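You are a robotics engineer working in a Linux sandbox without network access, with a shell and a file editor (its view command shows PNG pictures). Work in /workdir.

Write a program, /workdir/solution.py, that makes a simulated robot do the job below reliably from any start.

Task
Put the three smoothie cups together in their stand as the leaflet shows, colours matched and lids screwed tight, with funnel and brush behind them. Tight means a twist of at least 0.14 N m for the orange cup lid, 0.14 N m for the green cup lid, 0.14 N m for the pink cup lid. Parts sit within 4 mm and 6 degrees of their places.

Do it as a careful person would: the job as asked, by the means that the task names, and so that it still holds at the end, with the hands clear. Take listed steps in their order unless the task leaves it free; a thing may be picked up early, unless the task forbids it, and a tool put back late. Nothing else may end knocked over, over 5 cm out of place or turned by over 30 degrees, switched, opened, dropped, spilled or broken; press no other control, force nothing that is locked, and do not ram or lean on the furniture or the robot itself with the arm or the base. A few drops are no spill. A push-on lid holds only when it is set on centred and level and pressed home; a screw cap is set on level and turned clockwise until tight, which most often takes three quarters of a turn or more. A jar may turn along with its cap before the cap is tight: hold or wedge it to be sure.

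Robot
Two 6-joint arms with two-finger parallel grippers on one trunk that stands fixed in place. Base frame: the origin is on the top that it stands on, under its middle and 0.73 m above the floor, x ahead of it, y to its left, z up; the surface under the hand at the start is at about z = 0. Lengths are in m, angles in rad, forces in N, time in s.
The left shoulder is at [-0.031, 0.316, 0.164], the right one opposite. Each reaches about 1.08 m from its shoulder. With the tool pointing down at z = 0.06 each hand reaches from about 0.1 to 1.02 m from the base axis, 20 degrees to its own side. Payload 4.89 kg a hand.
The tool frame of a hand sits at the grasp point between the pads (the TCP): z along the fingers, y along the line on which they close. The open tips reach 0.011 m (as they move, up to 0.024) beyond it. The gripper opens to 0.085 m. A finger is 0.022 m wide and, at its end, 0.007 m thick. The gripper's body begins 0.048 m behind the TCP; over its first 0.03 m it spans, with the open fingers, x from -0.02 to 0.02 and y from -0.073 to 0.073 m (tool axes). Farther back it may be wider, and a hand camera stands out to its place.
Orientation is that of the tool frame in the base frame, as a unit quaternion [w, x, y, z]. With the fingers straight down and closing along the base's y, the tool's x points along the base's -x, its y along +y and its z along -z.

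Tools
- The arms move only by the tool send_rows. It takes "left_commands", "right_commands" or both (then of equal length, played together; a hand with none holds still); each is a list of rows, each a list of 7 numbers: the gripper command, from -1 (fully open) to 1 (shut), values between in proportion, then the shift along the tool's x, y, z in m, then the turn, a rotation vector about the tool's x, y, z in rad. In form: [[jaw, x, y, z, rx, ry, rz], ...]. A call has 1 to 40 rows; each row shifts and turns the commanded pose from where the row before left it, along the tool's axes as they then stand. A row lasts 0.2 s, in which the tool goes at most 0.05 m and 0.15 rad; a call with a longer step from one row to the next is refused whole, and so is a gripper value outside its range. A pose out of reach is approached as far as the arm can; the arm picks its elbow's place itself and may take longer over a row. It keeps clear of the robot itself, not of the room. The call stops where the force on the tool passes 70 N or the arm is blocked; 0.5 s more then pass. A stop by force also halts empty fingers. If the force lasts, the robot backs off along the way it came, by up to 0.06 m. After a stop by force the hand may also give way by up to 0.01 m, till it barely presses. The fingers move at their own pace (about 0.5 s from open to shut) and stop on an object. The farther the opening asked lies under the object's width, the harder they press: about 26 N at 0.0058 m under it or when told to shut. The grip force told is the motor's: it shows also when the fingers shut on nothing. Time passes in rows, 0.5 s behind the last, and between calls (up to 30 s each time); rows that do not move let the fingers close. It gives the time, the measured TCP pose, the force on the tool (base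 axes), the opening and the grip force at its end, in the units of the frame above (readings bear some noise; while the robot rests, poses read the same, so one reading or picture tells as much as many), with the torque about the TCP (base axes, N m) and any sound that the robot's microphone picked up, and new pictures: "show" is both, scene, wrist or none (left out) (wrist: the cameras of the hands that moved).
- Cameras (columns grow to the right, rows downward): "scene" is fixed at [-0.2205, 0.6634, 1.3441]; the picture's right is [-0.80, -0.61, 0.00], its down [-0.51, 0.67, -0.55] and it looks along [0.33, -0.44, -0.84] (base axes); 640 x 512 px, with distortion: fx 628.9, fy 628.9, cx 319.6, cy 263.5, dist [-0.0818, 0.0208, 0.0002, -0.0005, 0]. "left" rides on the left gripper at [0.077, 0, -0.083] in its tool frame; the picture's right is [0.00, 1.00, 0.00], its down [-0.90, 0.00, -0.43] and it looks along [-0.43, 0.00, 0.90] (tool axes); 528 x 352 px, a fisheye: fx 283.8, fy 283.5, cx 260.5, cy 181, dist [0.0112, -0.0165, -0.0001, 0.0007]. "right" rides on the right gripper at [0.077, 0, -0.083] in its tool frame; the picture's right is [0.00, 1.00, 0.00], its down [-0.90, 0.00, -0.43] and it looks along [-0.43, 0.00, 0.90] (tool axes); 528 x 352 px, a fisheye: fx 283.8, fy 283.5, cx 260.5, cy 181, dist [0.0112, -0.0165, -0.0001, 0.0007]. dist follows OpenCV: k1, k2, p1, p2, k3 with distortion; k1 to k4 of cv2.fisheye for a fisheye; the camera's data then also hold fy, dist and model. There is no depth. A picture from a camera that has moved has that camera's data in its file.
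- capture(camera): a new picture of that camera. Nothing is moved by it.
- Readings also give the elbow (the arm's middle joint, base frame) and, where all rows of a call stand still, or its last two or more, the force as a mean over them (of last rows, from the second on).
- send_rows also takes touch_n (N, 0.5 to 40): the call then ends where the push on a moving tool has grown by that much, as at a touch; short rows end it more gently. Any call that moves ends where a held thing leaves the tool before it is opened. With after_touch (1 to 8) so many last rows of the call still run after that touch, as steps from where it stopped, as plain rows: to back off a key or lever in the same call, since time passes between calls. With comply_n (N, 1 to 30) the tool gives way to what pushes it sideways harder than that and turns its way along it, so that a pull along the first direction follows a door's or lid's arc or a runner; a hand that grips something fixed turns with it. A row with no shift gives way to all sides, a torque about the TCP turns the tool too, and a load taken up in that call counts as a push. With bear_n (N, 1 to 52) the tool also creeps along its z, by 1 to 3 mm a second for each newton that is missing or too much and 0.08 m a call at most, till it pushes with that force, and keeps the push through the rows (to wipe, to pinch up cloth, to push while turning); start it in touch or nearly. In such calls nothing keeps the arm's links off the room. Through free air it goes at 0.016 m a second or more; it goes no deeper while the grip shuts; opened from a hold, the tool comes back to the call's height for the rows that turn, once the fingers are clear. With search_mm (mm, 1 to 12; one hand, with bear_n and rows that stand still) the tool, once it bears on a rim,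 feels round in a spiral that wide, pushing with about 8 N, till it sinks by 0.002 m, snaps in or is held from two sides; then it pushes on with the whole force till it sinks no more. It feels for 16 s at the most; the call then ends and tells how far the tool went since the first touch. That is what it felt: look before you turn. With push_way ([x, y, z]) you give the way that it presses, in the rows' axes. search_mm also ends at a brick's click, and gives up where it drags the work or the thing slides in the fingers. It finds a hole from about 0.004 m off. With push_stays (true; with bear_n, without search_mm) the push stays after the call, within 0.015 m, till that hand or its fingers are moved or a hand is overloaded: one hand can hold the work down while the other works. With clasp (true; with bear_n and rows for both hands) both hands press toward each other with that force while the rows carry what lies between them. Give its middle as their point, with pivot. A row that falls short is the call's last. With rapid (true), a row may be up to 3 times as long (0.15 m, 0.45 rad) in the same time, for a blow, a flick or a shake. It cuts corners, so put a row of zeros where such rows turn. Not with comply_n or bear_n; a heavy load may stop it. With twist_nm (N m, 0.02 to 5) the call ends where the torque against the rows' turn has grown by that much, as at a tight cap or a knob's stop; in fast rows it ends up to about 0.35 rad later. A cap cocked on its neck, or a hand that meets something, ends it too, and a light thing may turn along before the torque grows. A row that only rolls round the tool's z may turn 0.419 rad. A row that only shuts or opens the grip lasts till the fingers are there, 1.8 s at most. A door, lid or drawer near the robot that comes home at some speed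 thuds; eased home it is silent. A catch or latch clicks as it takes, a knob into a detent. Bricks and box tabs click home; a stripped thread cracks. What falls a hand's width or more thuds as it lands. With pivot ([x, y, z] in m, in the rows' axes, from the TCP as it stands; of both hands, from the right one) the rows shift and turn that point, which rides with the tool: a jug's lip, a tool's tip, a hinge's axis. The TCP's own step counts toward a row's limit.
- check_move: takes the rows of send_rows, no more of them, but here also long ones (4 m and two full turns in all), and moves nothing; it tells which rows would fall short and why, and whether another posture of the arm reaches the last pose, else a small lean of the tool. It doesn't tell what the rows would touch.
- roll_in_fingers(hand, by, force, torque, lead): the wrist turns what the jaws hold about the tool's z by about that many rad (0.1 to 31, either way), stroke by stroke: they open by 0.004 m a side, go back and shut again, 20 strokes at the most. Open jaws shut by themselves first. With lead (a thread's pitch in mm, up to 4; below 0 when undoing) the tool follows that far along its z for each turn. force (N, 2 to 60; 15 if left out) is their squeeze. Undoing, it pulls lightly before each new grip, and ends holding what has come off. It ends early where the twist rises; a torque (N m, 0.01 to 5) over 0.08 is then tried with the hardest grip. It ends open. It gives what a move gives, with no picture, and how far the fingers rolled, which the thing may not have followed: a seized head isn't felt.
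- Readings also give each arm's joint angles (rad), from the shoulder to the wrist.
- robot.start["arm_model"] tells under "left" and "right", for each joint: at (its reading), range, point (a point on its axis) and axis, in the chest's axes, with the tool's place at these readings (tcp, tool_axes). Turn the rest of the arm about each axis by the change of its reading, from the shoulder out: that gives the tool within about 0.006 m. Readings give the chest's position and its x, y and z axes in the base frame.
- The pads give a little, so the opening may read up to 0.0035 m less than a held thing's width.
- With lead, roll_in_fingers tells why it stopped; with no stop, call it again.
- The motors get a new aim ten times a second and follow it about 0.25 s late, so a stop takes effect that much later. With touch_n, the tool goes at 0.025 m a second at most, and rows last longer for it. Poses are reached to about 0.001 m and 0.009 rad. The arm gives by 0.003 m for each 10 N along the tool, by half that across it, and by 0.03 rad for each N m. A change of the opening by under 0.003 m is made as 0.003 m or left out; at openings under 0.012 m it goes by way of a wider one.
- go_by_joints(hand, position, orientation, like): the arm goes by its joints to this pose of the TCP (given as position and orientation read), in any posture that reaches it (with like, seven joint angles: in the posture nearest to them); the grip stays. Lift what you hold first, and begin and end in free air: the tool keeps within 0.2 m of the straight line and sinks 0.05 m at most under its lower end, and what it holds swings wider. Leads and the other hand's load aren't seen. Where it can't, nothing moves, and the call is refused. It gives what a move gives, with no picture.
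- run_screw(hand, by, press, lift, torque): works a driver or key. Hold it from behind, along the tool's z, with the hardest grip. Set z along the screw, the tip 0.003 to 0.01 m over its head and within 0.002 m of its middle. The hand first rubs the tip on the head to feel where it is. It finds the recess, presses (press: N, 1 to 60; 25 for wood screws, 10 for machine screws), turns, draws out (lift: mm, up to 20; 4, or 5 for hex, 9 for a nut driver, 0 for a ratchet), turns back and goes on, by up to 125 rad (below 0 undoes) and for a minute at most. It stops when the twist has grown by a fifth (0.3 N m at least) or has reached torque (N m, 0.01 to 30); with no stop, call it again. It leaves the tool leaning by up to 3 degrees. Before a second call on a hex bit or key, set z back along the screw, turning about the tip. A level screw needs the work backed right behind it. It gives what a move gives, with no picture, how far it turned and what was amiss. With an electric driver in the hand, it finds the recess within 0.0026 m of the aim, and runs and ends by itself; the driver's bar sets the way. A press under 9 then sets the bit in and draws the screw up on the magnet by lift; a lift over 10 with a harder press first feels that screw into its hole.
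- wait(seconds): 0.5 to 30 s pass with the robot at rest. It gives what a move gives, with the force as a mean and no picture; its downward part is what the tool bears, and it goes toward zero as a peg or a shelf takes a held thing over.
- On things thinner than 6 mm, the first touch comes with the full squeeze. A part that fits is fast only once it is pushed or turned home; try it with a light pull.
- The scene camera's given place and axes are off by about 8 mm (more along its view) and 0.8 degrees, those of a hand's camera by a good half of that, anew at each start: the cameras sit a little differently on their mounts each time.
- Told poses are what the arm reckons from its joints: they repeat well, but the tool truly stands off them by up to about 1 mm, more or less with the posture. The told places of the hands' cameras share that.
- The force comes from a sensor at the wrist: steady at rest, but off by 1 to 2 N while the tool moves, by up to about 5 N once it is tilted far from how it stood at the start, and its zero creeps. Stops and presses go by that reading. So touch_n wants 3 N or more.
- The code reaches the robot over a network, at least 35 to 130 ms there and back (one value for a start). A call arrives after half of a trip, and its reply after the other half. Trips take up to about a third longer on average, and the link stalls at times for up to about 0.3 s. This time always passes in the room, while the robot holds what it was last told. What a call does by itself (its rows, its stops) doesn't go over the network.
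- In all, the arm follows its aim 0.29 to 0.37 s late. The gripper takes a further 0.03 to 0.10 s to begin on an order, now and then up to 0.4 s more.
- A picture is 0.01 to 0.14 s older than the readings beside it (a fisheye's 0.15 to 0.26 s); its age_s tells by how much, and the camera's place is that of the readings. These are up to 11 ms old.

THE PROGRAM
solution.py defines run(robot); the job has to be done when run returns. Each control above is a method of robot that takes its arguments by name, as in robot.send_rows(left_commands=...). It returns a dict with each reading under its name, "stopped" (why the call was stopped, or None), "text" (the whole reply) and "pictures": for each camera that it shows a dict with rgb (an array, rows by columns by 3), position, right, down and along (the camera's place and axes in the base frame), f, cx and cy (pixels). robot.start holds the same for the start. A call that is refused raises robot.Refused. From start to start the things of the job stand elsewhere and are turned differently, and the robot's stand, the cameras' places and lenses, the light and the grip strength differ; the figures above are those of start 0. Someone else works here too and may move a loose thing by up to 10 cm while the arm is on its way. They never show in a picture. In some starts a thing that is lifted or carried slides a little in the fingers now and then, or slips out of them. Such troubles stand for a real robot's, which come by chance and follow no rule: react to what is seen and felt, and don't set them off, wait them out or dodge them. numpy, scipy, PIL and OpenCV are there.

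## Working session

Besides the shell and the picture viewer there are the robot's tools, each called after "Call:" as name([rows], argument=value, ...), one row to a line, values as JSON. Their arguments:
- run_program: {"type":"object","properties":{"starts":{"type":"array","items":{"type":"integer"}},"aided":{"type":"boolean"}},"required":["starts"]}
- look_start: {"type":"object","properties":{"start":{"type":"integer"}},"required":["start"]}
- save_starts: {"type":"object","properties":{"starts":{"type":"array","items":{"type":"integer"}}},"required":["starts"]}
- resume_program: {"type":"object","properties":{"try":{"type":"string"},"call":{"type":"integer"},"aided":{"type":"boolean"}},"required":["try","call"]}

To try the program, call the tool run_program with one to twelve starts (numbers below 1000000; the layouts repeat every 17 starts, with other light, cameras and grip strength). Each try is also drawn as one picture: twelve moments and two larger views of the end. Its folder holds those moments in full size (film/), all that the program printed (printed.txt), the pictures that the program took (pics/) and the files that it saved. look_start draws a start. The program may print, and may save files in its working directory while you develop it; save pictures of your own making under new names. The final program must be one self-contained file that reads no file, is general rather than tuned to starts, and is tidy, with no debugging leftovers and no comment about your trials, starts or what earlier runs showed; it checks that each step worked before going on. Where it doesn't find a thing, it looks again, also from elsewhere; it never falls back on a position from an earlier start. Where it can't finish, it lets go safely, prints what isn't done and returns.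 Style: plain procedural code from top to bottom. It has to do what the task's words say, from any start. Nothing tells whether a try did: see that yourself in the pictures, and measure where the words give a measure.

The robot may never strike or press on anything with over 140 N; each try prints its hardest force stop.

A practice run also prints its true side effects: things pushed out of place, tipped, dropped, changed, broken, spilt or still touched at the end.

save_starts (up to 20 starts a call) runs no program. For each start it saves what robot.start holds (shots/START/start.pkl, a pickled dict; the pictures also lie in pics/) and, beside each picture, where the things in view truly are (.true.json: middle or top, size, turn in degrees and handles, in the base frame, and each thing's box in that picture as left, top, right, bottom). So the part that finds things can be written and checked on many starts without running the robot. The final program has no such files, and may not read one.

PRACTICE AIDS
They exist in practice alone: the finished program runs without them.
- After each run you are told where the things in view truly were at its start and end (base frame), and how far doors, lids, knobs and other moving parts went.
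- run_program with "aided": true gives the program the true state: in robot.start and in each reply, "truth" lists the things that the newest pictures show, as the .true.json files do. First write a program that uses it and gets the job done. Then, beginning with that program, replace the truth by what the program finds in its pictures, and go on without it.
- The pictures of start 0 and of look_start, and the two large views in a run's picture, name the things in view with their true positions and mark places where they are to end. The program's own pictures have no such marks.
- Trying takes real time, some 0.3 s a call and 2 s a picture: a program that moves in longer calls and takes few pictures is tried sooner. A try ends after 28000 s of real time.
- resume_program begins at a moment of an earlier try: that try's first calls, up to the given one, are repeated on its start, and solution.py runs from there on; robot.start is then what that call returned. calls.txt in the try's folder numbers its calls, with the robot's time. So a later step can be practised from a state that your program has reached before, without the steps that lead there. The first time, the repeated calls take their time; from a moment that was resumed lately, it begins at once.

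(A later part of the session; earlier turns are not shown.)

```bash
cd /workdir; cat src/b_plan.py src/c_move.py
```

```text
# ---------------------------------------------------------------- planning

TRAVEL_MARGIN, WORK_MARGIN = 0.014, 0.001
YAWS = np.arange(24) * np.pi / 12
PITCHES = np.array([0, 0.15, -0.15, 0.3, -0.3, 0.45, -0.45, 0.6, -0.6, 0.75, -0.75])


def joint_path(hand, stops):
    """Joint angles from stop to stop, close enough together to be one row apart."""
    path = [stops[0][None]]
    for a, b in zip(stops, stops[1:]):
        p, R, _ = arm_frames(hand, np.linspace(a, b, 21))
        shift = np.linalg.norm(np.diff(p, axis=0), axis=1).max()
        turn = Rotation.from_matrix(np.swapaxes(R[:-1], 1, 2) @ R[1:]).magnitude().max()
        rows = int(20 * max(shift / 0.036, turn / 0.135, np.abs(b - a).max() / 20 / 0.16)) + 1
        path.append(np.linspace(a, b, rows + 1)[1:])
    return np.vstack(path)


def detours(hand, start, goal):
    """Lists of stops to try between two postures: none, ever higher ones, then scattered ones."""
    yield []
    (p0, p1), (R0, R1), _ = arm_frames(hand, np.array([start, goal]))
    for z in np.arange(min(p0[2], p1[2]) + 0.04, 0.47, 0.03):
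        yield [solve_joints(hand, np.array([p[0], p[1], z]), R) for p, R in ((p0, R0), (p1, R1)) if p[2] < z]
    scatter = np.random.default_rng(0)
    for _ in range(80):
        yield [solve_joints(hand, p + scatter.uniform([-0.1, -0.15, 0], [0.2, 0.15, max(0.42 - p[2], 0.02)]), R)
               for p, R in ((p0, R0), (p1, R1))]


def find_route(hand, start, goal, gap, tubes, load=None, alone=False):
    """A clear joint path, or None. With alone, the other arm is taken to be out of the way."""
    other_arm = None if alone else arm_balls(OTHER[hand], joints_now(OTHER[hand]), OPEN)

    def room(q):
        return spare_room(hand, q, gap, tubes, TRAVEL_MARGIN, load, other_arm)

    at_start, at_goal = np.minimum(room(np.array([start, goal])), 0) - 0.001
    for stops in detours(hand, start, goal):
        if not np.isfinite(stops).all():
            continue
        path = joint_path(hand, [start, *stops, goal])
        fine = np.linspace(path[:-1], path[1:], 3, endpoint=False, axis=1).reshape(-1, 6)
        p = arm_frames(hand, fine)[0]
        allowed = np.minimum(at_start * (np.linalg.norm(p - p[0], axis=1) < 0.08),
                             at_goal * (np.linalg.norm(p - p[-1], axis=1) < 0.08))
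        if np.all(room(fine) >= allowed - 0.001):
            return path
    return None


def pan_range(hand, tubes, pan):
    """How far the shoulder can swing either way from this pan before its housing meets something."""
    pans = np.arange(-2.9, 2.9, 0.02)
    housing = arms[hand]['base'] + 0.158 * SIDE[hand] * np.cross(UP, heading(SIDE[hand] * pans))
    blocked = pans[(tube_distance(housing, tubes) < 0.066) & (np.abs(pans - pan) > 0.1)]
    return blocked[blocked < pan].max(initial=-np.pi), blocked[blocked > pan].min(initial=np.pi)


def parking_route(hand, busy_joints, tubes):
    """The path that takes this arm out of the way of the other one's postures; None if there is none."""
    centres, radii = arm_balls(OTHER[hand], busy_joints, OPEN)
    swept = centres.reshape(-1, 3), np.tile(radii + 0.02, len(busy_joints))
    now, gap = joints_now(hand), arms[hand]['gap']
    if ball_distance(*arm_balls(hand, now, gap), *swept) > 0.04:
        return now[None]
    postures = np.array([[pan, lift, elbow, lift + elbow, np.pi / 2, np.clip(now[5], -2.8, 2.8)]
                         for pan in np.arange(-1.8, 0.7, 0.15)
                         for lift, elbow in ((-0.1, 1.65), (-0.45, 1.95), (-0.8, 2.05), (-0.8, 1.6), (-0.5, 1.0))])
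    low, high = pan_range(hand, tubes, now[0])
    postures = postures[(postures[:, 0] > low) & (postures[:, 0] < high)]
    postures = postures[spare_room(hand, postures, gap, tubes, TRAVEL_MARGIN) > 0]
    postures = postures[ball_distance(*arm_balls(hand, postures, gap), *swept) > 0.04]
    for posture in postures[np.argsort(np.abs(postures - now).sum(1))][:4]:
        path = find_route(hand, now, posture, gap, tubes)
        if path is not None:
            return path
    return None


def nominal_hold(kind, pitch):
    """Where a part's foot and axis lie in the tool frame when it is gripped with this pitch."""
    width, lowest = GRIP[kind]
    axis = np.array([-np.sin(pitch), 0, -np.cos(pitch)])
    pads = (finger_reach(width) - 0.011) * UP
    return pads - (lowest + 0.011 * (np.cos(pitch) + abs(np.sin(pitch)))) * axis, axis


def tool_poses(hold, foot, axis, yaws):
    """Tool poses, one for each yaw about the part's axis, that bring the held part to this foot and axis."""
    held_foot, held_axis = hold
    pitch = np.arctan2(-held_axis[0], -held_axis[2])
    R = upright_frame(axis) @ tool_down(yaws, pitch + 0 * yaws)
    return foot - R @ held_foot, R


def pick_gap(kind):
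    return min(GRIP[kind][0] + 0.022, OPEN)


def release_gap(kind):
    return GRIP[kind][0] + (0.008 if kind == 'grid' else 0.012)


def hover_rise(kind):
    """How far the hand rises from its grip till the fingertips are well above the part."""
    return height_of(kind) - GRIP[kind][1] + 0.03


def seat_rise(kind, target, entry):
    """How far above its place a part is brought before it is lowered."""
    return entry - target[2] + 0.02


def pose_costs(hand, kind, hold, foot, axis, gap, rise, tubes, pans):
    """For each yaw, how awkward it is to come straight down to the part at this place; inf if it can't be done."""
    p, R = tool_poses(hold, foot, axis, YAWS)
    q = solve_joints(hand, p + np.linspace(0, rise, 4)[:, None, None] * UP, R)
    room = spare_room(hand, q, gap, tubes, WORK_MARGIN).min(0)
    own_room = spare_room(hand, q, gap, part_tubes(kind, foot, axis), WORK_MARGIN).min(0)
    possible = (np.minimum(room, own_room) > 0) & (np.abs(q[-1, :, 5] - q[0, :, 5]) < 1.5)
    possible &= (q[0, :, 0] > pans[0]) & (q[0, :, 0] < pans[1])
    stretch = np.maximum(1.0 - q[0, :, 2], 0)
    return np.where(possible, 25 * np.maximum(0.016 - room, 0) + 0.04 * np.abs(q[0, :, 5]) + stretch, np.inf)


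def transfer_options(name, target, entry, tubes, pan=None):
    """Ways (cost, hand, pitch, yaw at the part, yaw at the target) to move a part, best first."""
    kind, foot, axis = (things[name][key] for key in ('kind', 'foot', 'axis'))
    options = []
    for hand in HANDS:
        pans = pan_range(hand, tubes, joints_now(hand)[0] if pan is None else pan)
        for pitch in PITCHES:
            hold = nominal_hold(kind, pitch)
            take = pose_costs(hand, kind, hold, foot, axis, pick_gap(kind), hover_rise(kind), tubes, pans)
            if np.isinf(take).all():
                continue
            rise = max(seat_rise(kind, target, entry), hover_rise(kind))
            give = pose_costs(hand, kind, hold, target, UP, release_gap(kind), rise, tubes, pans)
            effort = abs(pitch) + np.linalg.norm(foot - arms[hand]['base'])
            options += [(take[i] + give[j] + effort, hand, pitch, YAWS[i], YAWS[j])
                        for i, j in zip(np.argsort(take)[:3], np.argsort(give)[:3]) if take[i] + give[j] < np.inf]
    return sorted(options)


def pull_rise(kind):
    """How far a part is lifted straight up before it is carried off."""
    return 0.06 if kind in ('straw', 'brush') else 0.03


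def plan_transfer(name, target, entry):
    """The best way to move a part for which there are clear paths, with the other arm's way aside."""
    kind, foot, axis = (things[name][key] for key in ('kind', 'foot', 'axis'))
    tubes = obstacles([name])
    for _, hand, pitch, take_yaw, give_yaw in transfer_options(name, target, entry, tubes)[:15]:
        hold = nominal_hold(kind, pitch)
        p, R = tool_poses(hold, foot, axis, take_yaw)
        hover, low, lifted = solve_joints(hand, p + np.outer([hover_rise(kind), 0, pull_rise(kind)], UP), R)
        p, R = tool_poses(hold, target, UP, give_yaw)
        above, seated = solve_joints(hand, p + np.outer([seat_rise(kind, target, entry), 0], UP), R)
        approach = find_route(hand, joints_now(hand), hover, pick_gap(kind), obstacles(), alone=True)
        if approach is None:
            continue
        carry = find_route(hand, lifted, above, GRIP[kind][0], tubes, load_balls(kind, *hold), alone=True)
        if carry is None:
            continue
        aside = parking_route(OTHER[hand], np.vstack([approach[::2], carry[::2], hover, low, above, seated]), obstacles())
        if aside is not None:
            return dict(hand=hand, hold=hold, take_yaw=take_yaw, give_yaw=give_yaw, aside=aside)
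    return None


# ---------------------------------------------------------------- moving

def take_readings(reply):
    for hand in HANDS:
        w, x, y, z = reply[hand + '_orientation']
        arms[hand].update(pose=(np.array(reply[hand + '_position']), Rotation.from_quat([x, y, z, w]).as_matrix()),
                          opening=reply[hand + '_finger_gap'], force=np.array(reply[hand + '_force']),
                          torque=np.array(reply[hand + '_ft_torque']))


def send(robot, hand, poses, show=None, **options):
    """Leads the tool through these poses, one row each. Returns the last reply."""
    arm = arms[hand]
    poses = list(poses) + list(poses[-1:]) * (3 if show else 0)
    for first in range(0, len(poses), 40):
        chunk = [arm['aim']] + poses[first:first + 40]
        jaw = 1 - 2 * arm['gap'] / OPEN
        rows = [[jaw, *(R0.T @ (p1 - p0)), *Rotation.from_matrix(R0.T @ R1).as_rotvec()]
                for (p0, R0), (p1, R1) in zip(chunk, chunk[1:])]
        if show and first + 40 >= len(poses):
            options['show'] = show
        reply = robot.send_rows(**{hand + '_commands': np.array(rows).tolist()}, **options)
        take_readings(reply)
        if reply['stopped']:
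            arm['aim'] = arm['pose']
            if "row's line" in reply['stopped']:
                way = unit(chunk[-1][0] - chunk[0][0])
                arm['aim'] = chunk[0][0] + way * ((arm['pose'][0] - chunk[0][0]) @ way), chunk[-1][1]
            break
        arm['aim'] = chunk[-1]
    return reply


def straight(hand, p, R=None, step=0.025):
    """Poses on the straight line from the tool's aim to this pose."""
    p0, R0 = arms[hand]['aim']
    turn = Rotation.from_matrix(R0.T @ (R0 if R is None else R)).as_rotvec()
    rows = int(max(np.linalg.norm(p - p0) / step, np.linalg.norm(turn) / 0.12)) + 1
    return [(p0 + t * (p - p0), R0 @ Rotation.from_rotvec(t * turn).as_matrix()) for t in np.arange(1, rows + 1) / rows]


def follow(robot, hand, path, show=None):
    p, R, _ = arm_frames(hand, path)
    return send(robot, hand, list(zip(p, R)), show)


def set_gap(robot, hand, gap, show=None):
    arms[hand]['gap'] = gap
    return send(robot, hand, [arms[hand]['aim']] * 2, show)


def rise_by(robot, hand, height, show=None):
    return send(robot, hand, straight(hand, arms[hand]['aim'][0] + height * UP), show)


def step_aside(robot, hand, path):
    if len(path) > 1:
        follow(robot, hand, path)


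def go_and_look(robot, hand, p, R):
    """Takes the empty hand to a pose, the other arm making way first, and returns its view; None if it can't."""
    goal, tubes = solve_joints(hand, p, R), obstacles()
    if spare_room(hand, goal[None], arms[hand]['gap'], tubes, TRAVEL_MARGIN)[0] < 0:
        return None
    path = find_route(hand, joints_now(hand), goal, arms[hand]['gap'], tubes, alone=True)
    aside = None if path is None else parking_route(OTHER[hand], np.vstack([path[::2], goal]), tubes)
    if aside is None:
        return None
    step_aside(robot, OTHER[hand], aside)
    return view_of(robot, hand, follow(robot, hand, path, 'wrist'))
```

```bash
cd /workdir; cat src/dev_aided.py
```

```text
import pickle, time
LOG=[]; TAG=['']; LAST={}
MOUNT = Rotation.from_rotvec([0,-np.arcsin(0.43),0]).as_matrix()@np.array([[0,-1,0],[1,0,0],[0,0,1.]])
CAMERA_AT=np.array([0.077,0,-0.083])
def view_of(robot, hand, reply):
    pic=reply['pictures'].get(hand) if reply.get('pictures') else None
    if pic is None or reply['stopped']:
        take_readings(robot.wait(seconds=0.5)); reply=robot.capture(camera=hand); pic=reply['pictures'][hand]
    d={k:v for k,v in pic.items() if k!='rgb'}; d['png']=cv2.imencode('.png',pic['rgb'])[1]
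    LOG.append(dict(hand=hand,tag=TAG[0],pic=d,pose=arms[hand]['pose'],aim=arms[hand]['aim'],opening=arms[hand]['opening'],truth=reply.get('truth'),
        other=arms[OTHER[hand]]['pose'],things={k:dict(v) for k,v in things.items()},held=arms[hand].get('held')))
    use_truth(reply.get('truth') or [])
    return LOG[-1]
def use_truth(truth):
    grids=[]
    for t in truth:
        k=t['name']; foot=np.array([*t['centre'][:2],t['foot_top_z'][0]])
        if 'stand' in k: scene['stand']=(*foot[:2],np.radians(t['yaw']+90)); continue
        if 'leaflet' in k: scene['leaflet']=(foot[0]-0.105,foot[1],0.22); continue
        kinds=[c for c in ('grid','lid','funnel','brush','straw','cup') if c in k]
        if 'tray' in k or not kinds: continue
        kind=kinds[0]; col=k.split()[0] if k.split()[0] in COLOURS else None
        name=f'{col} {kind}' if col else kind
        if kind=='grid':
            old=[n for n in things if n.startswith('grid')]
            held=[a['held'] for a in arms.values() if a.get('held') in old]
            d=[np.linalg.norm(things[n]['foot']-foot) for n in old]
            if old and min(d)<0.02: name=old[int(np.argmin(d))]
            elif held: name=held[0]
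            elif len(old)<3: name=f'grid {len(old)+1}'
            else: grids.append((t,foot)); continue
        if name not in things and kind in('straw','brush'): scene['holders'].append(foot)
        things[name]=dict(kind=kind,colour=col,foot=foot,axis=UP,tilt=t['tilt'],centre=np.array(t['centre']),stamp=len(LOG))
    for t,foot in grids:
        old=[n for n in things if n.startswith('grid') and things[n]['stamp']!=len(LOG)]
        if old:
            name=min(old,key=lambda n:np.linalg.norm(things[n]['foot']-foot))
            things[name]=dict(kind='grid',colour=None,foot=foot,axis=UP,tilt=t['tilt'],centre=np.array(t['centre']),stamp=len(LOG))
def camera_pose(point,yaw,pitch,distance):
    R=tool_down(yaw,pitch)
    return point-R@(CAMERA_AT+distance*MOUNT[:,2]),R
def survey(robot):
    scene['floor']=0.19
    for hand in HANDS: arms[hand]['least_pan']=min(joints_now(hand)[0],0)-0.1
    for hand in HANDS:
        m=-SIDE[hand]
        for p,yaw,pitch in (((0.40,m*0.24,0.35),0,-0.6),((0.36,m*0.25,0.36),m*1.57,-0.2),((0.38,m*0.2,0.34),-m*1.3,-0.2)):
            TAG[0]='survey'
            print('survey',hand,go_and_look(robot,hand,np.array(p),tool_down(yaw,pitch)) is not None)
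    scene['floor']=0
    for hand in HANDS: arms[hand]['least_pan']=-np.pi
    for hand in HANDS[::-1]:
        m=-SIDE[hand]
        for yaw,at in ((-m*2.6,(0.03,0)),(-m*0.7,(-0.03,0)),(m*1.2,(0.0,0))):
            TAG[0]='calib'
            for pitch,dist in ((-0.15,0.24),(-0.15,0.28),(0,0.33),(-0.3,0.33)):
                v=go_and_look(robot,hand,*camera_pose(on_stand(at,0.03),yaw,pitch,dist))
                if v: break
            print('calib',hand,yaw,pitch,dist,v is not None)
def state(tag,hand,reply=None):
    a=arms[hand]
    print('  ',tag,'p',a['pose'][0].round(4),'err',((a['pose'][0]-a['aim'][0])*1000).round(1),'F',a['force'],'Tz',a['torque'][2],'gap',a['opening'],(reply or {}).get('clock'),((reply or {}).get('stopped') or '')[:110], [l for l in (reply or {}).get('text','').split('\n') if 'sound' in l or 'heard' in l])
def in_hand(hand,name):
    p,R=arms[hand]['pose']; t=things[name]
    return R.T@(t['centre']-p)
def take(robot,name,plan):
    hand,hold=plan['hand'],plan['hold']; kind=things[name]['kind']; arm=arms[hand]
    step_aside(robot,OTHER[hand],plan['aside'])
    foot=things[name]['foot']
    p,R=tool_poses(hold,foot,UP,plan['take_yaw'])
    path=find_route(hand,joints_now(hand),solve_joints(hand,p+hover_rise(kind)*UP,R),pick_gap(kind),obstacles())
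    if path is None: print('no approach'); return False
    arm['gap']=pick_gap(kind); TAG[0]='hover '+name
    r=follow(robot,hand,path,'wrist'); view_of(robot,hand,r); state('hover',hand,r)
    if np.linalg.norm(things[name]['foot']-foot)>0.006: print('MOVED',name,foot,things[name]['foot']); return False
    if things[name]['tilt']>10: print('TOPPLED'); raise StopIteration
    foot=things[name]['foot']
    p,R=tool_poses(hold,foot,UP,plan['take_yaw'])
    r=send(robot,hand,straight(hand,p+hover_rise(kind)*UP)); r=send(robot,hand,straight(hand,p,step=0.015)); state('down',hand,r)
    TAG[0]='grip '+name; r=set_gap(robot,hand,0,'wrist'); arm['held']=name; view_of(robot,hand,r); state('grip',hand,r)
    if abs(arm['opening']-GRIP[kind][0])>0.004:
        print('MISSED',name,things[name]); arm['held']=None; set_gap(robot,hand,pick_gap(kind)); view_of(robot,hand,rise_by(robot,hand,hover_rise(kind),'wrist')); return False
    plan['c0']=in_hand(hand,name); print('   in hand',plan['c0'].round(4),'nominal',(hold[0]+hold[1]*height_of(kind)/2).round(4))
    r=rise_by(robot,hand,pull_rise(kind)); state('lift',hand,r)
    if r['stopped']:
        print('LOST at lift'); lost(robot,hand,name); return False
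    return True
def lost(robot,hand,name):
    TAG[0]='lost '+name
    view_of(robot,hand,set_gap(robot,hand,OPEN if things[name]['kind']=='cup' else pick_gap(things[name]['kind']),'wrist'))
    r=robot.capture(camera='scene'); use_truth(r['truth']); print('   lost',name,things[name]); arms[hand]['held']=None
    view_of(robot,hand,rise_by(robot,hand,max(0,0.3-arms[hand]['aim'][0][2]),'wrist')); print('   lost',name,things[name])
def put(robot,name,plan,where,entry):
    hand,hold=plan['hand'],plan['hold']; kind=things[name]['kind']; arm=arms[hand]
    target=where(); p,R=tool_poses(hold,target,UP,plan['give_yaw']); rise=seat_rise(kind,target,entry)
    path=find_route(hand,joints_now(hand),solve_joints(hand,p+rise*UP,R),GRIP[kind][0],obstacles([name]),load_balls(kind,*hold))
    if path is None: print('no carry'); raise StopIteration
    TAG[0]='above '+name; r=follow(robot,hand,path,'wrist'); state('above',hand,r)
    if r['stopped']: print('LOST in carry'); lost(robot,hand,name); return False
    view_of(robot,hand,r)
    c=in_hand(hand,name); print('   slide mm',((c-plan['c0'])*1000).round(1),'tilt',things[name]['tilt'])
    if np.linalg.norm(c-plan['c0'])>0.002 or things[name]['tilt']>1: print('SLID',name)
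    hold=(np.array([c[0],0,c[2]])-hold[1]*height_of(kind)/2,hold[1])
    target=where(); p,R=tool_poses(hold,target,UP,plan['give_yaw'])
    r=send(robot,hand,straight(hand,p+(rise-0.012)*UP)); state('near',hand,r)
    r=send(robot,hand,straight(hand,p-0.006*UP,step=0.005),touch_n=5); state('touch',hand,r)
    left=arm['pose'][0][2]-p[2]; print('   short by',round(left,4))
    if left>0.004:
        print('RIM',name); TAG[0]='rim '+name; view_of(robot,hand,r); print('   ',things[name],target)
        r=robot.send_rows(**{hand+'_commands':[[1,0,0,0,0,0,0]]*3},bear_n=6,search_mm=5,push_way=list(map(float,-hold[1]))); take_readings(r); arm['aim']=arm['pose']; state('search',hand,r); print(r['text'][-400:])
        r=send(robot,hand,straight(hand,np.array([*arm['aim'][0][:2],p[2]-0.006]),step=0.005),touch_n=5); state('touch',hand,r)
        print('   short by',round(arm['pose'][0][2]-p[2],4))
    set_gap(robot,hand,release_gap(kind)); TAG[0]='placed '+name
    r=rise_by(robot,hand,hover_rise(kind),'wrist'); view_of(robot,hand,r); arm['held']=None
    print('   placed',name,'off mm',((things[name]['foot']-target)*1000).round(1),'tilt',things[name]['tilt'])
    return True
def move_part(robot,name,where,entry):
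    for attempt in range(5):
        t0=time.time(); plan=plan_transfer(name,where(),entry)
        print(name,'plan',plan and (plan['hand'],plan['hold'][1].round(2),round(plan['take_yaw'],2),round(plan['give_yaw'],2),len(plan['aside'])),'%.1fs'%(time.time()-t0))
        if plan is None: return None
        if take(robot,name,plan) and put(robot,name,plan,where,entry): return plan['hand']
    return None
def screw(robot,name,hand):
    arm=arms[hand]; tubes=obstacles([name]); total=0
    for stroke in range(5):
        foot=things[name]['foot']; hold=nominal_hold('lid',0.0)
        p=foot-tool_down(0.0)@hold[0]-0.002*UP
        q=solve_joints(hand,p+0.035*UP,tool_down(0.0)); q[5]=-2.8*SIDE[hand]
        path=find_route(hand,joints_now(hand),q,0.06,obstacles())
        if path is None: print('no screw route'); return
        arm['gap']=0.06; TAG[0]='screw '+name; view_of(robot,hand,follow(robot,hand,path,'wrist'))
        foot=things[name]['foot']; p=foot-tool_down(0.0)@hold[0]-0.002*UP
        send(robot,hand,straight(hand,p,step=0.012)); r=set_gap(robot,hand,0); state('knob',hand,r)
        f0=arm['force'][2]
        for i in range(5):
            miss=35-(arm['force'][2]-f0)
            if miss<5: break
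            r=send(robot,hand,straight(hand,arm['aim'][0]-miss*0.0003*UP,step=0.005)); state('press',hand,r)
        p,R=arm['aim']; q0=solve_joints(hand,*arm['pose'])[5]
        poses=[(p-a*0.004/6.283*UP,R@Rotation.from_rotvec([0,0,a]).as_matrix()) for a in np.arange(1,38)*0.15]
        r=send(robot,hand,poses,twist_nm=0.22); turned=SIDE[hand]*(solve_joints(hand,*arm['pose'])[5]-q0); total+=turned
        state('stroke %.2f total %.2f'%(turned,total),hand,r)
        tight=bool(r['stopped'])
        if tight:
            for k in range(2):
                for i in range(5):
                    miss=38-(arm['force'][2]-f0)
                    if miss<5: break
                    r=send(robot,hand,straight(hand,arm['aim'][0]-miss*0.0003*UP,step=0.005)); state('press',hand,r)
                p,R=arm['aim']; q0=solve_joints(hand,*arm['pose'])[5]
                if SIDE[hand]*q0>2.4: break
                poses=[(p,R@Rotation.from_rotvec([0,0,a]).as_matrix()) for a in np.arange(1,16)*0.035]
                r=send(robot,hand,poses,twist_nm=0.22); turned=SIDE[hand]*(solve_joints(hand,*arm['pose'])[5]-q0); state('retest %.2f'%turned,hand,r)
                if turned<0.2: break
        send(robot,hand,straight(hand,arm['pose'][0]+0.0005*UP,step=0.005))
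        set_gap(robot,hand,0.06); TAG[0]='screwed '+name; r=rise_by(robot,hand,0.035,'wrist'); view_of(robot,hand,r)
        print('   ',[(t['name'][:18],t['centre'],t['yaw'],t['foot_top_z']) for t in LOG[-1]['truth'] if t['name'].startswith(name.split()[0]) and 'straw' not in t['name'] or 'stand' in t['name']])
        if tight: return
def run(robot):
    try: job(robot)
    except StopIteration: print('ABORT')
    finally: pickle.dump(LOG,open('log.pkl','wb'))
def job(robot):
    for hand in HANDS:
        arms[hand]={'base':np.array(robot.start['chest position'])+robot.start['arm_model'][hand]['point'][0],'gap':OPEN}
    take_readings(robot.start)
    for hand in HANDS: arms[hand]['aim']=arms[hand]['pose']
    scene.update(holders=[],unseen=[],leaflet=(0.44,0.1,0.4))
    survey(robot)
    print(sorted(things))
    ring=dict(zip(COLOURS,RINGS)); spots=[things[n]['foot'] for n in ('funnel','green cup','pink cup')]
    def seat(name,at): return move_part(robot,name,lambda:on_stand(at,SEATED[things[name]['kind']]),ENTRY[things[name]['kind']])
    seat('funnel',PEG); seat('brush',SOCKET)
    grids=[n for n in things if n.startswith('grid')]
    for c in COLOURS[::-1]:
        if c=='orange':
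            later=part_tubes('cup',on_stand(ring[c],0.015))
            for g in grids:
                if not transfer_options(g,on_stand(RINGS[1],0.107),0.13,obstacles([g,'orange cup'])+later,pan=0.3):
                    print('STAGE',g); old=things[g]['foot']
                    for s in spots:
                        things[g]['foot']=s; ok=transfer_options(g,on_stand(RINGS[1],0.107),0.13,obstacles([g,'orange cup'])+later,pan=0.3); things[g]['foot']=old
                        if ok and move_part(robot,g,lambda:s,s[2]+0.002): spots=[x for x in spots if x is not s]; break
        seat(c+' cup',ring[c])
    for g,at in zip(grids,RINGS): seat(g,at)
    for c in COLOURS:
        hand=seat(c+' lid',ring[c])
        if hand: screw(robot,c+' lid',hand)
    for c in COLOURS: hand=seat(c+' straw',ring[c])
    if hand: rise_by(robot,hand,0.08)
```

```bash
cd /workdir; for s in 3 4 5 6 9; do echo "== $s"; grep -B2 -A5 -E "SLID" runs/012_start$s/printed.txt | cut -c1-170 ; done | grep -vE "near|^--" | head -120
```

```text
== 3
   above p [0.2621 0.09   0.1888] err [-0.9 -0.   0.1] F [-1.   0.   0.3] Tz 0.0 gap 0.0212 184.8  []
   slide mm [ 0.6 -0.  -8.2] tilt 0
SLID grid 1
   touch p [0.2624 0.0898 0.1383] err [-0.6 -0.2  0. ] F [-1.7 -0.2  0.6] Tz 0.0 gap 0.0212 188.2 stopped in row 8 (left hand): the force on the tool changed by as much a
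   short by 0.0005
   placed grid 1 off mm [-1.  0.  0.] tilt 0
grid 2 plan ('left', array([-0.3 ,  0.  , -0.96]), np.float64(1.57), np.float64(5.5), 1) 0.4s
== 4
   above p [0.3185 0.2513 0.1213] err [0.1 0.1 0.2] F [-0.1 -0.2 -0.5] Tz 0.01 gap 0.0577 73.6  []
   slide mm [-1.5  1.2 11.8] tilt 1
SLID funnel
   touch p [0.3195 0.2519 0.0867] err [1.  0.7 0. ] F [-0.3  0.   1.1] Tz 0.02 gap 0.0577 77.0 stopped in row 9 (left hand): the force on the tool changed by as much as w
   short by 0.0004
   placed funnel off mm [0.9 1.8 0. ] tilt 0
brush plan ('right', array([ 0.43,  0.  , -0.9 ]), np.float64(6.02), np.float64(1.05), 10) 0.5s
   above p [0.2424 0.2163 0.3442] err [0.3 0.2 0.2] F [-0.2 -0.1 -0.3] Tz 0.01 gap 0.0107 504.5  []
   slide mm [-0.8 -1.9 -0.5] tilt 0
SLID green straw
   touch p [0.2427 0.2161 0.1881] err [0.7 0.3 0. ] F [-0.1  0.3  1. ] Tz 0.01 gap 0.0107 512.3 stopped in row 30 (right hand): the force on the tool changed by as much a
   short by -0.0011
   placed green straw off mm [ 0.9 -0.1 -1. ] tilt 0
pink straw plan ('right', array([-0.,  0., -1.]), np.float64(0.79), np.float64(1.05), 1) 0.5s
== 5
   above p [0.2397 0.0907 0.3443] err [ 0.6 -0.2  0.3] F [0.9 0.6 1. ] Tz 0.01 gap 0.0104 548.3  []
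   slide mm [0.6 0.7 1.9] tilt 0
SLID green straw
   touch p [0.2404 0.0923 0.1899] err [0.8 0.6 0. ] F [0.1 1.8 2.1] Tz 0.01 gap 0.0104 556.2 stopped in row 30 (right hand): the force on the tool changed by as much as w
   short by -0.0014
   placed green straw off mm [ 0.9  1.1 -1. ] tilt 0
pink straw plan ('right', array([-0.,  0., -1.]), np.float64(0.52), np.float64(0.79), 1) 0.4s
== 6
   above p [0.3883 0.2392 0.1208] err [-1.   0.7 -0.3] F [-0.2 -0.2 -0.9] Tz 0.0 gap 0.0568 77.8  []
   slide mm [ 2.  -1.   2.5] tilt 6
SLID funnel
   touch p [0.3914 0.2387 0.0777] err [-0.5  0.9  0. ] F [-0.4 -0.7  0. ] Tz 0.01 gap 0.0568 81.2 stopped in row 9 (left hand): the force on the tool changed by as much a
   short by 0.0009
   placed funnel off mm [ 0.5 -0.1  0. ] tilt 0
brush plan ('right', array([ 0.43,  0.  , -0.9 ]), np.float64(0.0), np.float64(0.79), 11) 0.5s
   above p [0.3208 0.1961 0.1894] err [-0.2  1.  -0.7] F [-0.6 -0.8 -1. ] Tz 0.02 gap 0.0213 217.4  []
   slide mm [-0.6 -0.5 -2.4] tilt 0
SLID grid 2
   touch p [0.3209 0.1964 0.1443] err [0.2 1.3 0. ] F [-0.5  0.2 -0.2] Tz 0.01 gap 0.0213 220.7 stopped in row 8 (left hand): the force on the tool changed by as much as 
   short by -0.0001
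   placed grid 2 off mm [-0.   1.4  0. ] tilt 0
grid 3 plan ('left', array([-0.,  0., -1.]), np.float64(0.79), np.float64(5.76), 1) 0.3s
   above p [0.3189 0.1959 0.1909] err [-0.1  0.3 -0.7] F [ 0.1 -0.8  0. ] Tz -0.01 gap 0.0424 338.8  []
   slide mm [ 0.4 -0.3  2.7] tilt 0
SLID green lid
   touch p [0.32   0.1964 0.1669] err [ 0.4 -0.3  0. ] F [ 0.1 -0.6  1.2] Tz 0.0 gap 0.0424 341.4 stopped in row 5 (right hand): the force on the tool changed by as much 
   short by 0.0
   placed green lid off mm [-1.   0.4  0. ] tilt 0
   knob p [0.318  0.1961 0.1623] err [ 0.   0.1 -0.3] F [-0.4 -0.4  1. ] Tz 0.01 gap 0.0431 353.6  []
   above p [0.3157 0.1053 0.1914] err [-0.2 -0.3 -0.2] F [ 0.1 -1.1  0.1] Tz 0.0 gap 0.0424 411.6  []
   slide mm [ 0.3 -0.2  3.3] tilt 0
SLID pink lid
   touch p [0.3171 0.1067 0.1669] err [0.7 0.5 0. ] F [-0.1 -0.3  1.6] Tz 0.0 gap 0.0424 414.2 stopped in row 5 (right hand): the force on the tool changed by as much as 
   short by 0.0005
   placed pink lid off mm [0.1 1.4 0. ] tilt 0
   knob p [0.3165 0.1065 0.1637] err [ 0.5 -0.5  1.1] F [-0.4 -0.5  3.7] Tz 0.01 gap 0.0441 426.6  []
== 9
   above p [0.2571 0.13   0.189 ] err [ 0.7 -0.8 -0.6] F [-0.4 -0.7 -1.6] Tz -0.04 gap 0.0221 235.6  []
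   slide mm [-0.1 -0.6 -0.6] tilt 2
SLID grid 2
   touch p [0.2567 0.1298 0.1476] err [ 0.5 -1.   0. ] F [-0.2 -0.1 -0.4] Tz -0.01 gap 0.0221 238.7 stopped in row 8 (left hand): the force on the tool changed by as much
   short by 0.0006
   placed grid 2 off mm [-0.  -0.8  0. ] tilt 0
grid 3 plan ('left', array([ 0.3 ,  0.  , -0.96]), np.float64(0.0), np.float64(5.5), 3) 0.4s
```

```bash
cd /workdir; sed -n 148,175p runs/012_start2/printed.txt | cut -c1-330; echo ======; sed -n 166,190p runs/012_start11/printed.txt | cut -c1-330; echo =====;  sed -n 82,96p runs/012_start10/printed.txt | cut -c1-330; sed -n 110,116p runs/012_start10/printed.txt | cut -c1-330
```

```text
green lid plan ('right', array([-0.,  0., -1.]), np.float64(0.52), np.float64(0.79), 1) 0.4s
   hover p [ 0.3298 -0.2369  0.0953] err [-0.2  0.1 -0.3] F [-0.6 -0.2  0.3] Tz 0.0 gap 0.0648 341.4  []
   down p [ 0.3292 -0.2371  0.0467] err [-0.8 -0.1  0.1] F [-1.3  0.5  0.5] Tz 0.01 gap 0.0648 343.8  []
   grip p [ 0.3291 -0.2372  0.0467] err [-0.9 -0.2  0.1] F [-1.6  1.1  0.4] Tz 0.02 gap 0.0441 345.8  []
   in hand [-0.0015  0.0005  0.0227] nominal [0.     0.     0.0226]
   lift p [ 0.3298 -0.2369  0.0768] err [-0.2  0.1  0.2] F [-0.9  0.4 -1.1] Tz -0.01 gap 0.0405 346.9  []
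   above p [ 0.3298 -0.2369  0.0768] err [0. 0. 0.] F [-0.9  0.3 -1. ] Tz -0.01 gap 0.0 347.4 stopped in row 1 (right hand): the held thing left the tool; the commanded pose is now the measured one []
LOST in carry
   lost green lid {'kind': 'lid', 'colour': 'green', 'foot': array([ 0.33 , -0.236,  0.005]), 'axis': array([0., 0., 1.]), 'tilt': 0, 'centre': array([ 0.33 , -0.236,  0.024]), 'stamp': 56}
   lost green lid {'kind': 'lid', 'colour': 'green', 'foot': array([ 0.33 , -0.236,  0.005]), 'axis': array([0., 0., 1.]), 'tilt': 0, 'centre': array([ 0.33 , -0.236,  0.024]), 'stamp': 57}
green lid plan ('right', array([-0.,  0., -1.]), np.float64(0.52), np.float64(0.79), 1) 0.4s
   hover p [ 0.3304 -0.236   0.0961] err [ 0.4 -0.   0.5] F [-0.6  0.1 -0.3] Tz 0.01 gap 0.0652 355.9  []
   down p [ 0.3301 -0.236   0.0465] err [ 0.1  0.  -0.1] F [-0.4  0.4  0.6] Tz 0.02 gap 0.0652 358.3  []
   grip p [ 0.3298 -0.236   0.0474] err [-0.2  0.   0.8] F [-0.7 -0.1  0.1] Tz 0.01 gap 0.0441 360.1  []
   in hand [-0.0003 -0.0001  0.0234] nominal [0.     0.     0.0226]
   lift p [ 0.3301 -0.2359  0.0765] err [ 0.1  0.1 -0.1] F [-0.4  0.9 -0.8] Tz 0.0 gap 0.0441 361.2  []
   above p [ 0.2321 -0.0113  0.1918] err [ 0.1 -0.9  0.2] F [-1.2  0.2  0. ] Tz 0.02 gap 0.0441 365.9  []
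   slide mm [0.2 0.3 0.4] tilt 0
   near p [ 0.2321 -0.0112  0.1811] err [ 0.1 -0.7  0.3] F [-1.3  0.9 -0.5] Tz 0.02 gap 0.0441 366.8  []
   touch p [ 0.2328 -0.0104  0.1654] err [0.8 0.1 0. ] F [-0.7  0.1 -0.2] Tz 0.02 gap 0.0441 368.6 stopped in row 5 (right hand): the force on the tool changed by as much as was asked; the commanded pose now l []
   short by -0.0004
   placed green lid off mm [1.  0.4 0. ] tilt 0
   knob p [ 0.2328 -0.0103  0.1623] err [-0.2 -0.3 -0.3] F [-1.7  0.6  2.3] Tz 0.01 gap 0.0428 380.6  []
   press p [ 0.2336 -0.0095  0.1621] err [ 0.6  0.5 10. ] F [-4.4 -3.  27.7] Tz 0.0 gap 0.0428 381.8  []
   press p [ 0.2336 -0.0094  0.1618] err [ 0.6  0.6 12.6] F [-3.3 -2.2 34.2] Tz -0.04 gap 0.0428 382.7  []
   stroke 5.55 total 5.55 p [ 0.2335 -0.0094  0.158 ] err [ 0.5  0.6 12.3] F [-4.7 -2.4 33.8] Tz 0.04 gap 0.0428 390.8  []
    [('smoothie cup stand', [0.249, -0.011, 0.026], -92.0, [0.0, 0.051]), ('green smoothie cup', [0.233, -0.009, 0.073], -109.0, [0.015, 0.13]), ('green cup lid', [0.233, -0.009, 0.139], -34.0, [0.12, 0.158])]
   knob p [ 0.2328 -0.0099  0.1582] err [-0.2 -0.9 -1.4] F [-1.9 -0.3  2.1] Tz -0.01 gap 0.0441 408.5  []
======
pink lid plan ('right', array([-0.,  0., -1.]), np.float64(0.52), np.float64(1.05), 1) 0.4s
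   hover p [ 0.3845 -0.1341  0.0943] err [-0.5 -0.1 -1.3] F [ 0.1 -0.6  0.1] Tz 0.02 gap 0.0647 400.8  []
   down p [ 0.3844 -0.134   0.046 ] err [-0.6  0.  -0.6] F [-0.4 -1.1 -0.3] Tz 0.01 gap 0.0647 403.3  []
   grip p [ 0.3844 -0.134   0.0462] err [-0.6  0.  -0.4] F [-0.4 -1.4  0.5] Tz 0.01 gap 0.0429 405.2  []
   in hand [-0.0006 -0.0003  0.0222] nominal [0.     0.     0.0226]
   lift p [ 0.3848 -0.1343  0.0763] err [-0.2 -0.3 -0.3] F [-0.1  0.4 -1. ] Tz -0.01 gap 0.0429 406.3  []
   above p [ 0.3848 -0.1344  0.0764] err [0. 0. 0.] F [-0.1  0.5 -1. ] Tz 0.0 gap 0.0 406.8 stopped in row 1 (right hand): the held thing left the tool; the commanded pose is now the measured one []
LOST in carry
   lost pink lid {'kind': 'lid', 'colour': 'pink', 'foot': array([ 0.384, -0.134,  0.005]), 'axis': array([0., 0., 1.]), 'tilt': 0, 'centre': array([ 0.384, -0.134,  0.024]), 'stamp': 63}
   lost pink lid {'kind': 'lid', 'colour': 'pink', 'foot': array([ 0.384, -0.134,  0.005]), 'axis': array([0., 0., 1.]), 'tilt': 0, 'centre': array([ 0.384, -0.134,  0.024]), 'stamp': 64}
pink lid plan ('right', array([-0.,  0., -1.]), np.float64(0.52), np.float64(1.05), 1) 0.4s
   hover p [ 0.3835 -0.1333  0.0947] err [-0.5  0.7 -0.9] F [ 0.2 -0.1  0.2] Tz 0.02 gap 0.0653 415.6  []
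   down p [ 0.3838 -0.1335  0.0461] err [-0.2  0.5 -0.5] F [ 0.  -0.4  1.1] Tz 0.02 gap 0.0653 418.1  []
   grip p [ 0.3839 -0.1336  0.0463] err [-0.1  0.4 -0.3] F [-0.1 -0.7  0.1] Tz 0.02 gap 0.0424 420.0  []
   in hand [-0.0004  0.0005  0.0223] nominal [0.     0.     0.0226]
   lift p [ 0.3837 -0.1338  0.0763] err [-0.3  0.2 -0.3] F [ 0.  -0.2 -0.6] Tz -0.01 gap 0.0424 421.1  []
   above p [0.2848 0.1152 0.1913] err [ 0.4  0.9 -0.3] F [ 0.1 -0.8  0. ] Tz 0.0 gap 0.0424 425.1  []
   slide mm [0.9 0.1 0. ] tilt 0
   near p [0.2849 0.1154 0.1786] err [ 0.2  0.7 -0.7] F [-0.2 -0.5 -0.6] Tz 0.02 gap 0.0424 426.0  []
   touch p [0.2846 0.1151 0.1644] err [-0.1  0.4  0. ] F [ 0.2 -0.2  0.9] Tz 0.02 gap 0.0424 427.7 stopped in row 5 (right hand): the force on the tool changed by as much as was asked; the commanded pose now l []
   short by 0.0001
   placed pink lid off mm [-0.4  0.7  0. ] tilt 0
   knob p [0.2847 0.1155 0.1622] err [ 0.7  0.5 -0.4] F [-0.3  0.   0.4] Tz 0.01 gap 0.0432 439.2  []
   press p [0.2855 0.1163 0.1608] err [1.5 1.3 8.7] F [-1.6 -2.8 20.3] Tz -0.01 gap 0.0424 440.5  []
   press p [0.2858 0.1164 0.1607] err [ 1.8  1.4 13.2] F [-3.1 -2.9 30.3] Tz 0.0 gap 0.0424 441.4  []
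=====
   near p [0.2475 0.044  0.1757] err [ 0.6  0.6 -0.1] F [0.2 0.1 0.5] Tz -0.01 gap 0.0212 210.5  []
   touch p [0.2478 0.0439 0.1449] err [0.9 0.5 0. ] F [-1.  -0.5  0.7] Tz 0.0 gap 0.0212 212.9 stopped in row 8 (left hand): the force on the tool changed by as much as was asked; the commanded pose now li []
   short by 0.0001
   placed grid 1 off mm [1.  0.7 0. ] tilt 0
grid 2 plan ('left', array([-0.68,  0.  , -0.73]), np.float64(1.83), np.float64(5.5), 1) 0.3s
   hover p [0.0962 0.3056 0.0899] err [ 1.8 -0.4  2.3] F [ 0.9 -0.2  1.7] Tz 0.03 gap 0.0445 224.9  []
   down p [0.0965 0.3055 0.0869] err [ 2.1 -0.5 47.3] F [ 0.8 -0.1  1.4] Tz 0.04 gap 0.0445 226.6  []
   grip p [0.0965 0.3055 0.0869] err [ 2.1 -0.5 47.3] F [0.8 0.1 1. ] Tz 0.03 gap 0.0 228.5  []
MISSED grid 2 {'kind': 'grid', 'colour': None, 'foot': array([0.092, 0.315, 0.   ]), 'axis': array([0., 0., 1.]), 'tilt': 0, 'centre': array([0.092, 0.315, 0.016]), 'stamp': 38}
grid 2 plan ('left', array([-0.68,  0.  , -0.73]), np.float64(1.83), np.float64(5.5), 1) 0.3s
   hover p [0.0964 0.3055 0.1347] err [ 2.  -0.5 47.1] F [ 0.9 -0.1  0.8] Tz 0.02 gap 0.0445 233.6  []
   down p [0.0959 0.306  0.0866] err [ 1.5  0.  47. ] F [ 0.7 -0.5  1.4] Tz 0.04 gap 0.0445 236.0  []
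   grip p [0.0959 0.306  0.0866] err [ 1.5  0.  47. ] F [ 1.  -0.5  1.3] Tz 0.06 gap 0.0 238.1  []
MISSED grid 2 {'kind': 'grid', 'colour': None, 'foot': array([0.092, 0.315, 0.   ]), 'axis': array([0., 0., 1.]), 'tilt': 0, 'centre': array([0.092, 0.315, 0.016]), 'stamp': 41}
grid 2 plan ('left', array([-0.68,  0.  , -0.73]), np.float64(1.83), np.float64(5.5), 1) 0.3s
MISSED grid 2 {'kind': 'grid', 'colour': None, 'foot': array([0.092, 0.315, 0.   ]), 'axis': array([0., 0., 1.]), 'tilt': 0, 'centre': array([0.092, 0.315, 0.016]), 'stamp': 50}
grid 3 plan ('left', array([ 0.15,  0.  , -0.99]), np.float64(0.52), np.float64(5.76), 1) 0.4s
   hover p [0.3143 0.3979 0.1406] err [ 2.5 -0.1 47.5] F [-0.7  0.2 -0.4] Tz 0.01 gap 0.0445 275.0  []
   down p [0.3141 0.3973 0.0922] err [ 2.3 -0.7 47.1] F [-0.2  0.  -0.2] Tz 0.0 gap 0.0439 277.4  []
   grip p [0.3142 0.3973 0.0922] err [ 2.4 -0.7 47.1] F [-0.1 -0.5  0.1] Tz 0.0 gap 0.0 279.3  []
MISSED grid 3 {'kind': 'grid', 'colour': None, 'foot': array([0.31 , 0.397, 0.005]), 'axis': array([0., 0., 1.]), 'tilt': 0, 'centre': array([0.31 , 0.397, 0.021]), 'stamp': 53}
grid 3 plan ('left', array([ 0.15,  0.  , -0.99]), np.float64(0.52), np.float64(5.76), 1) 0.4s
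```

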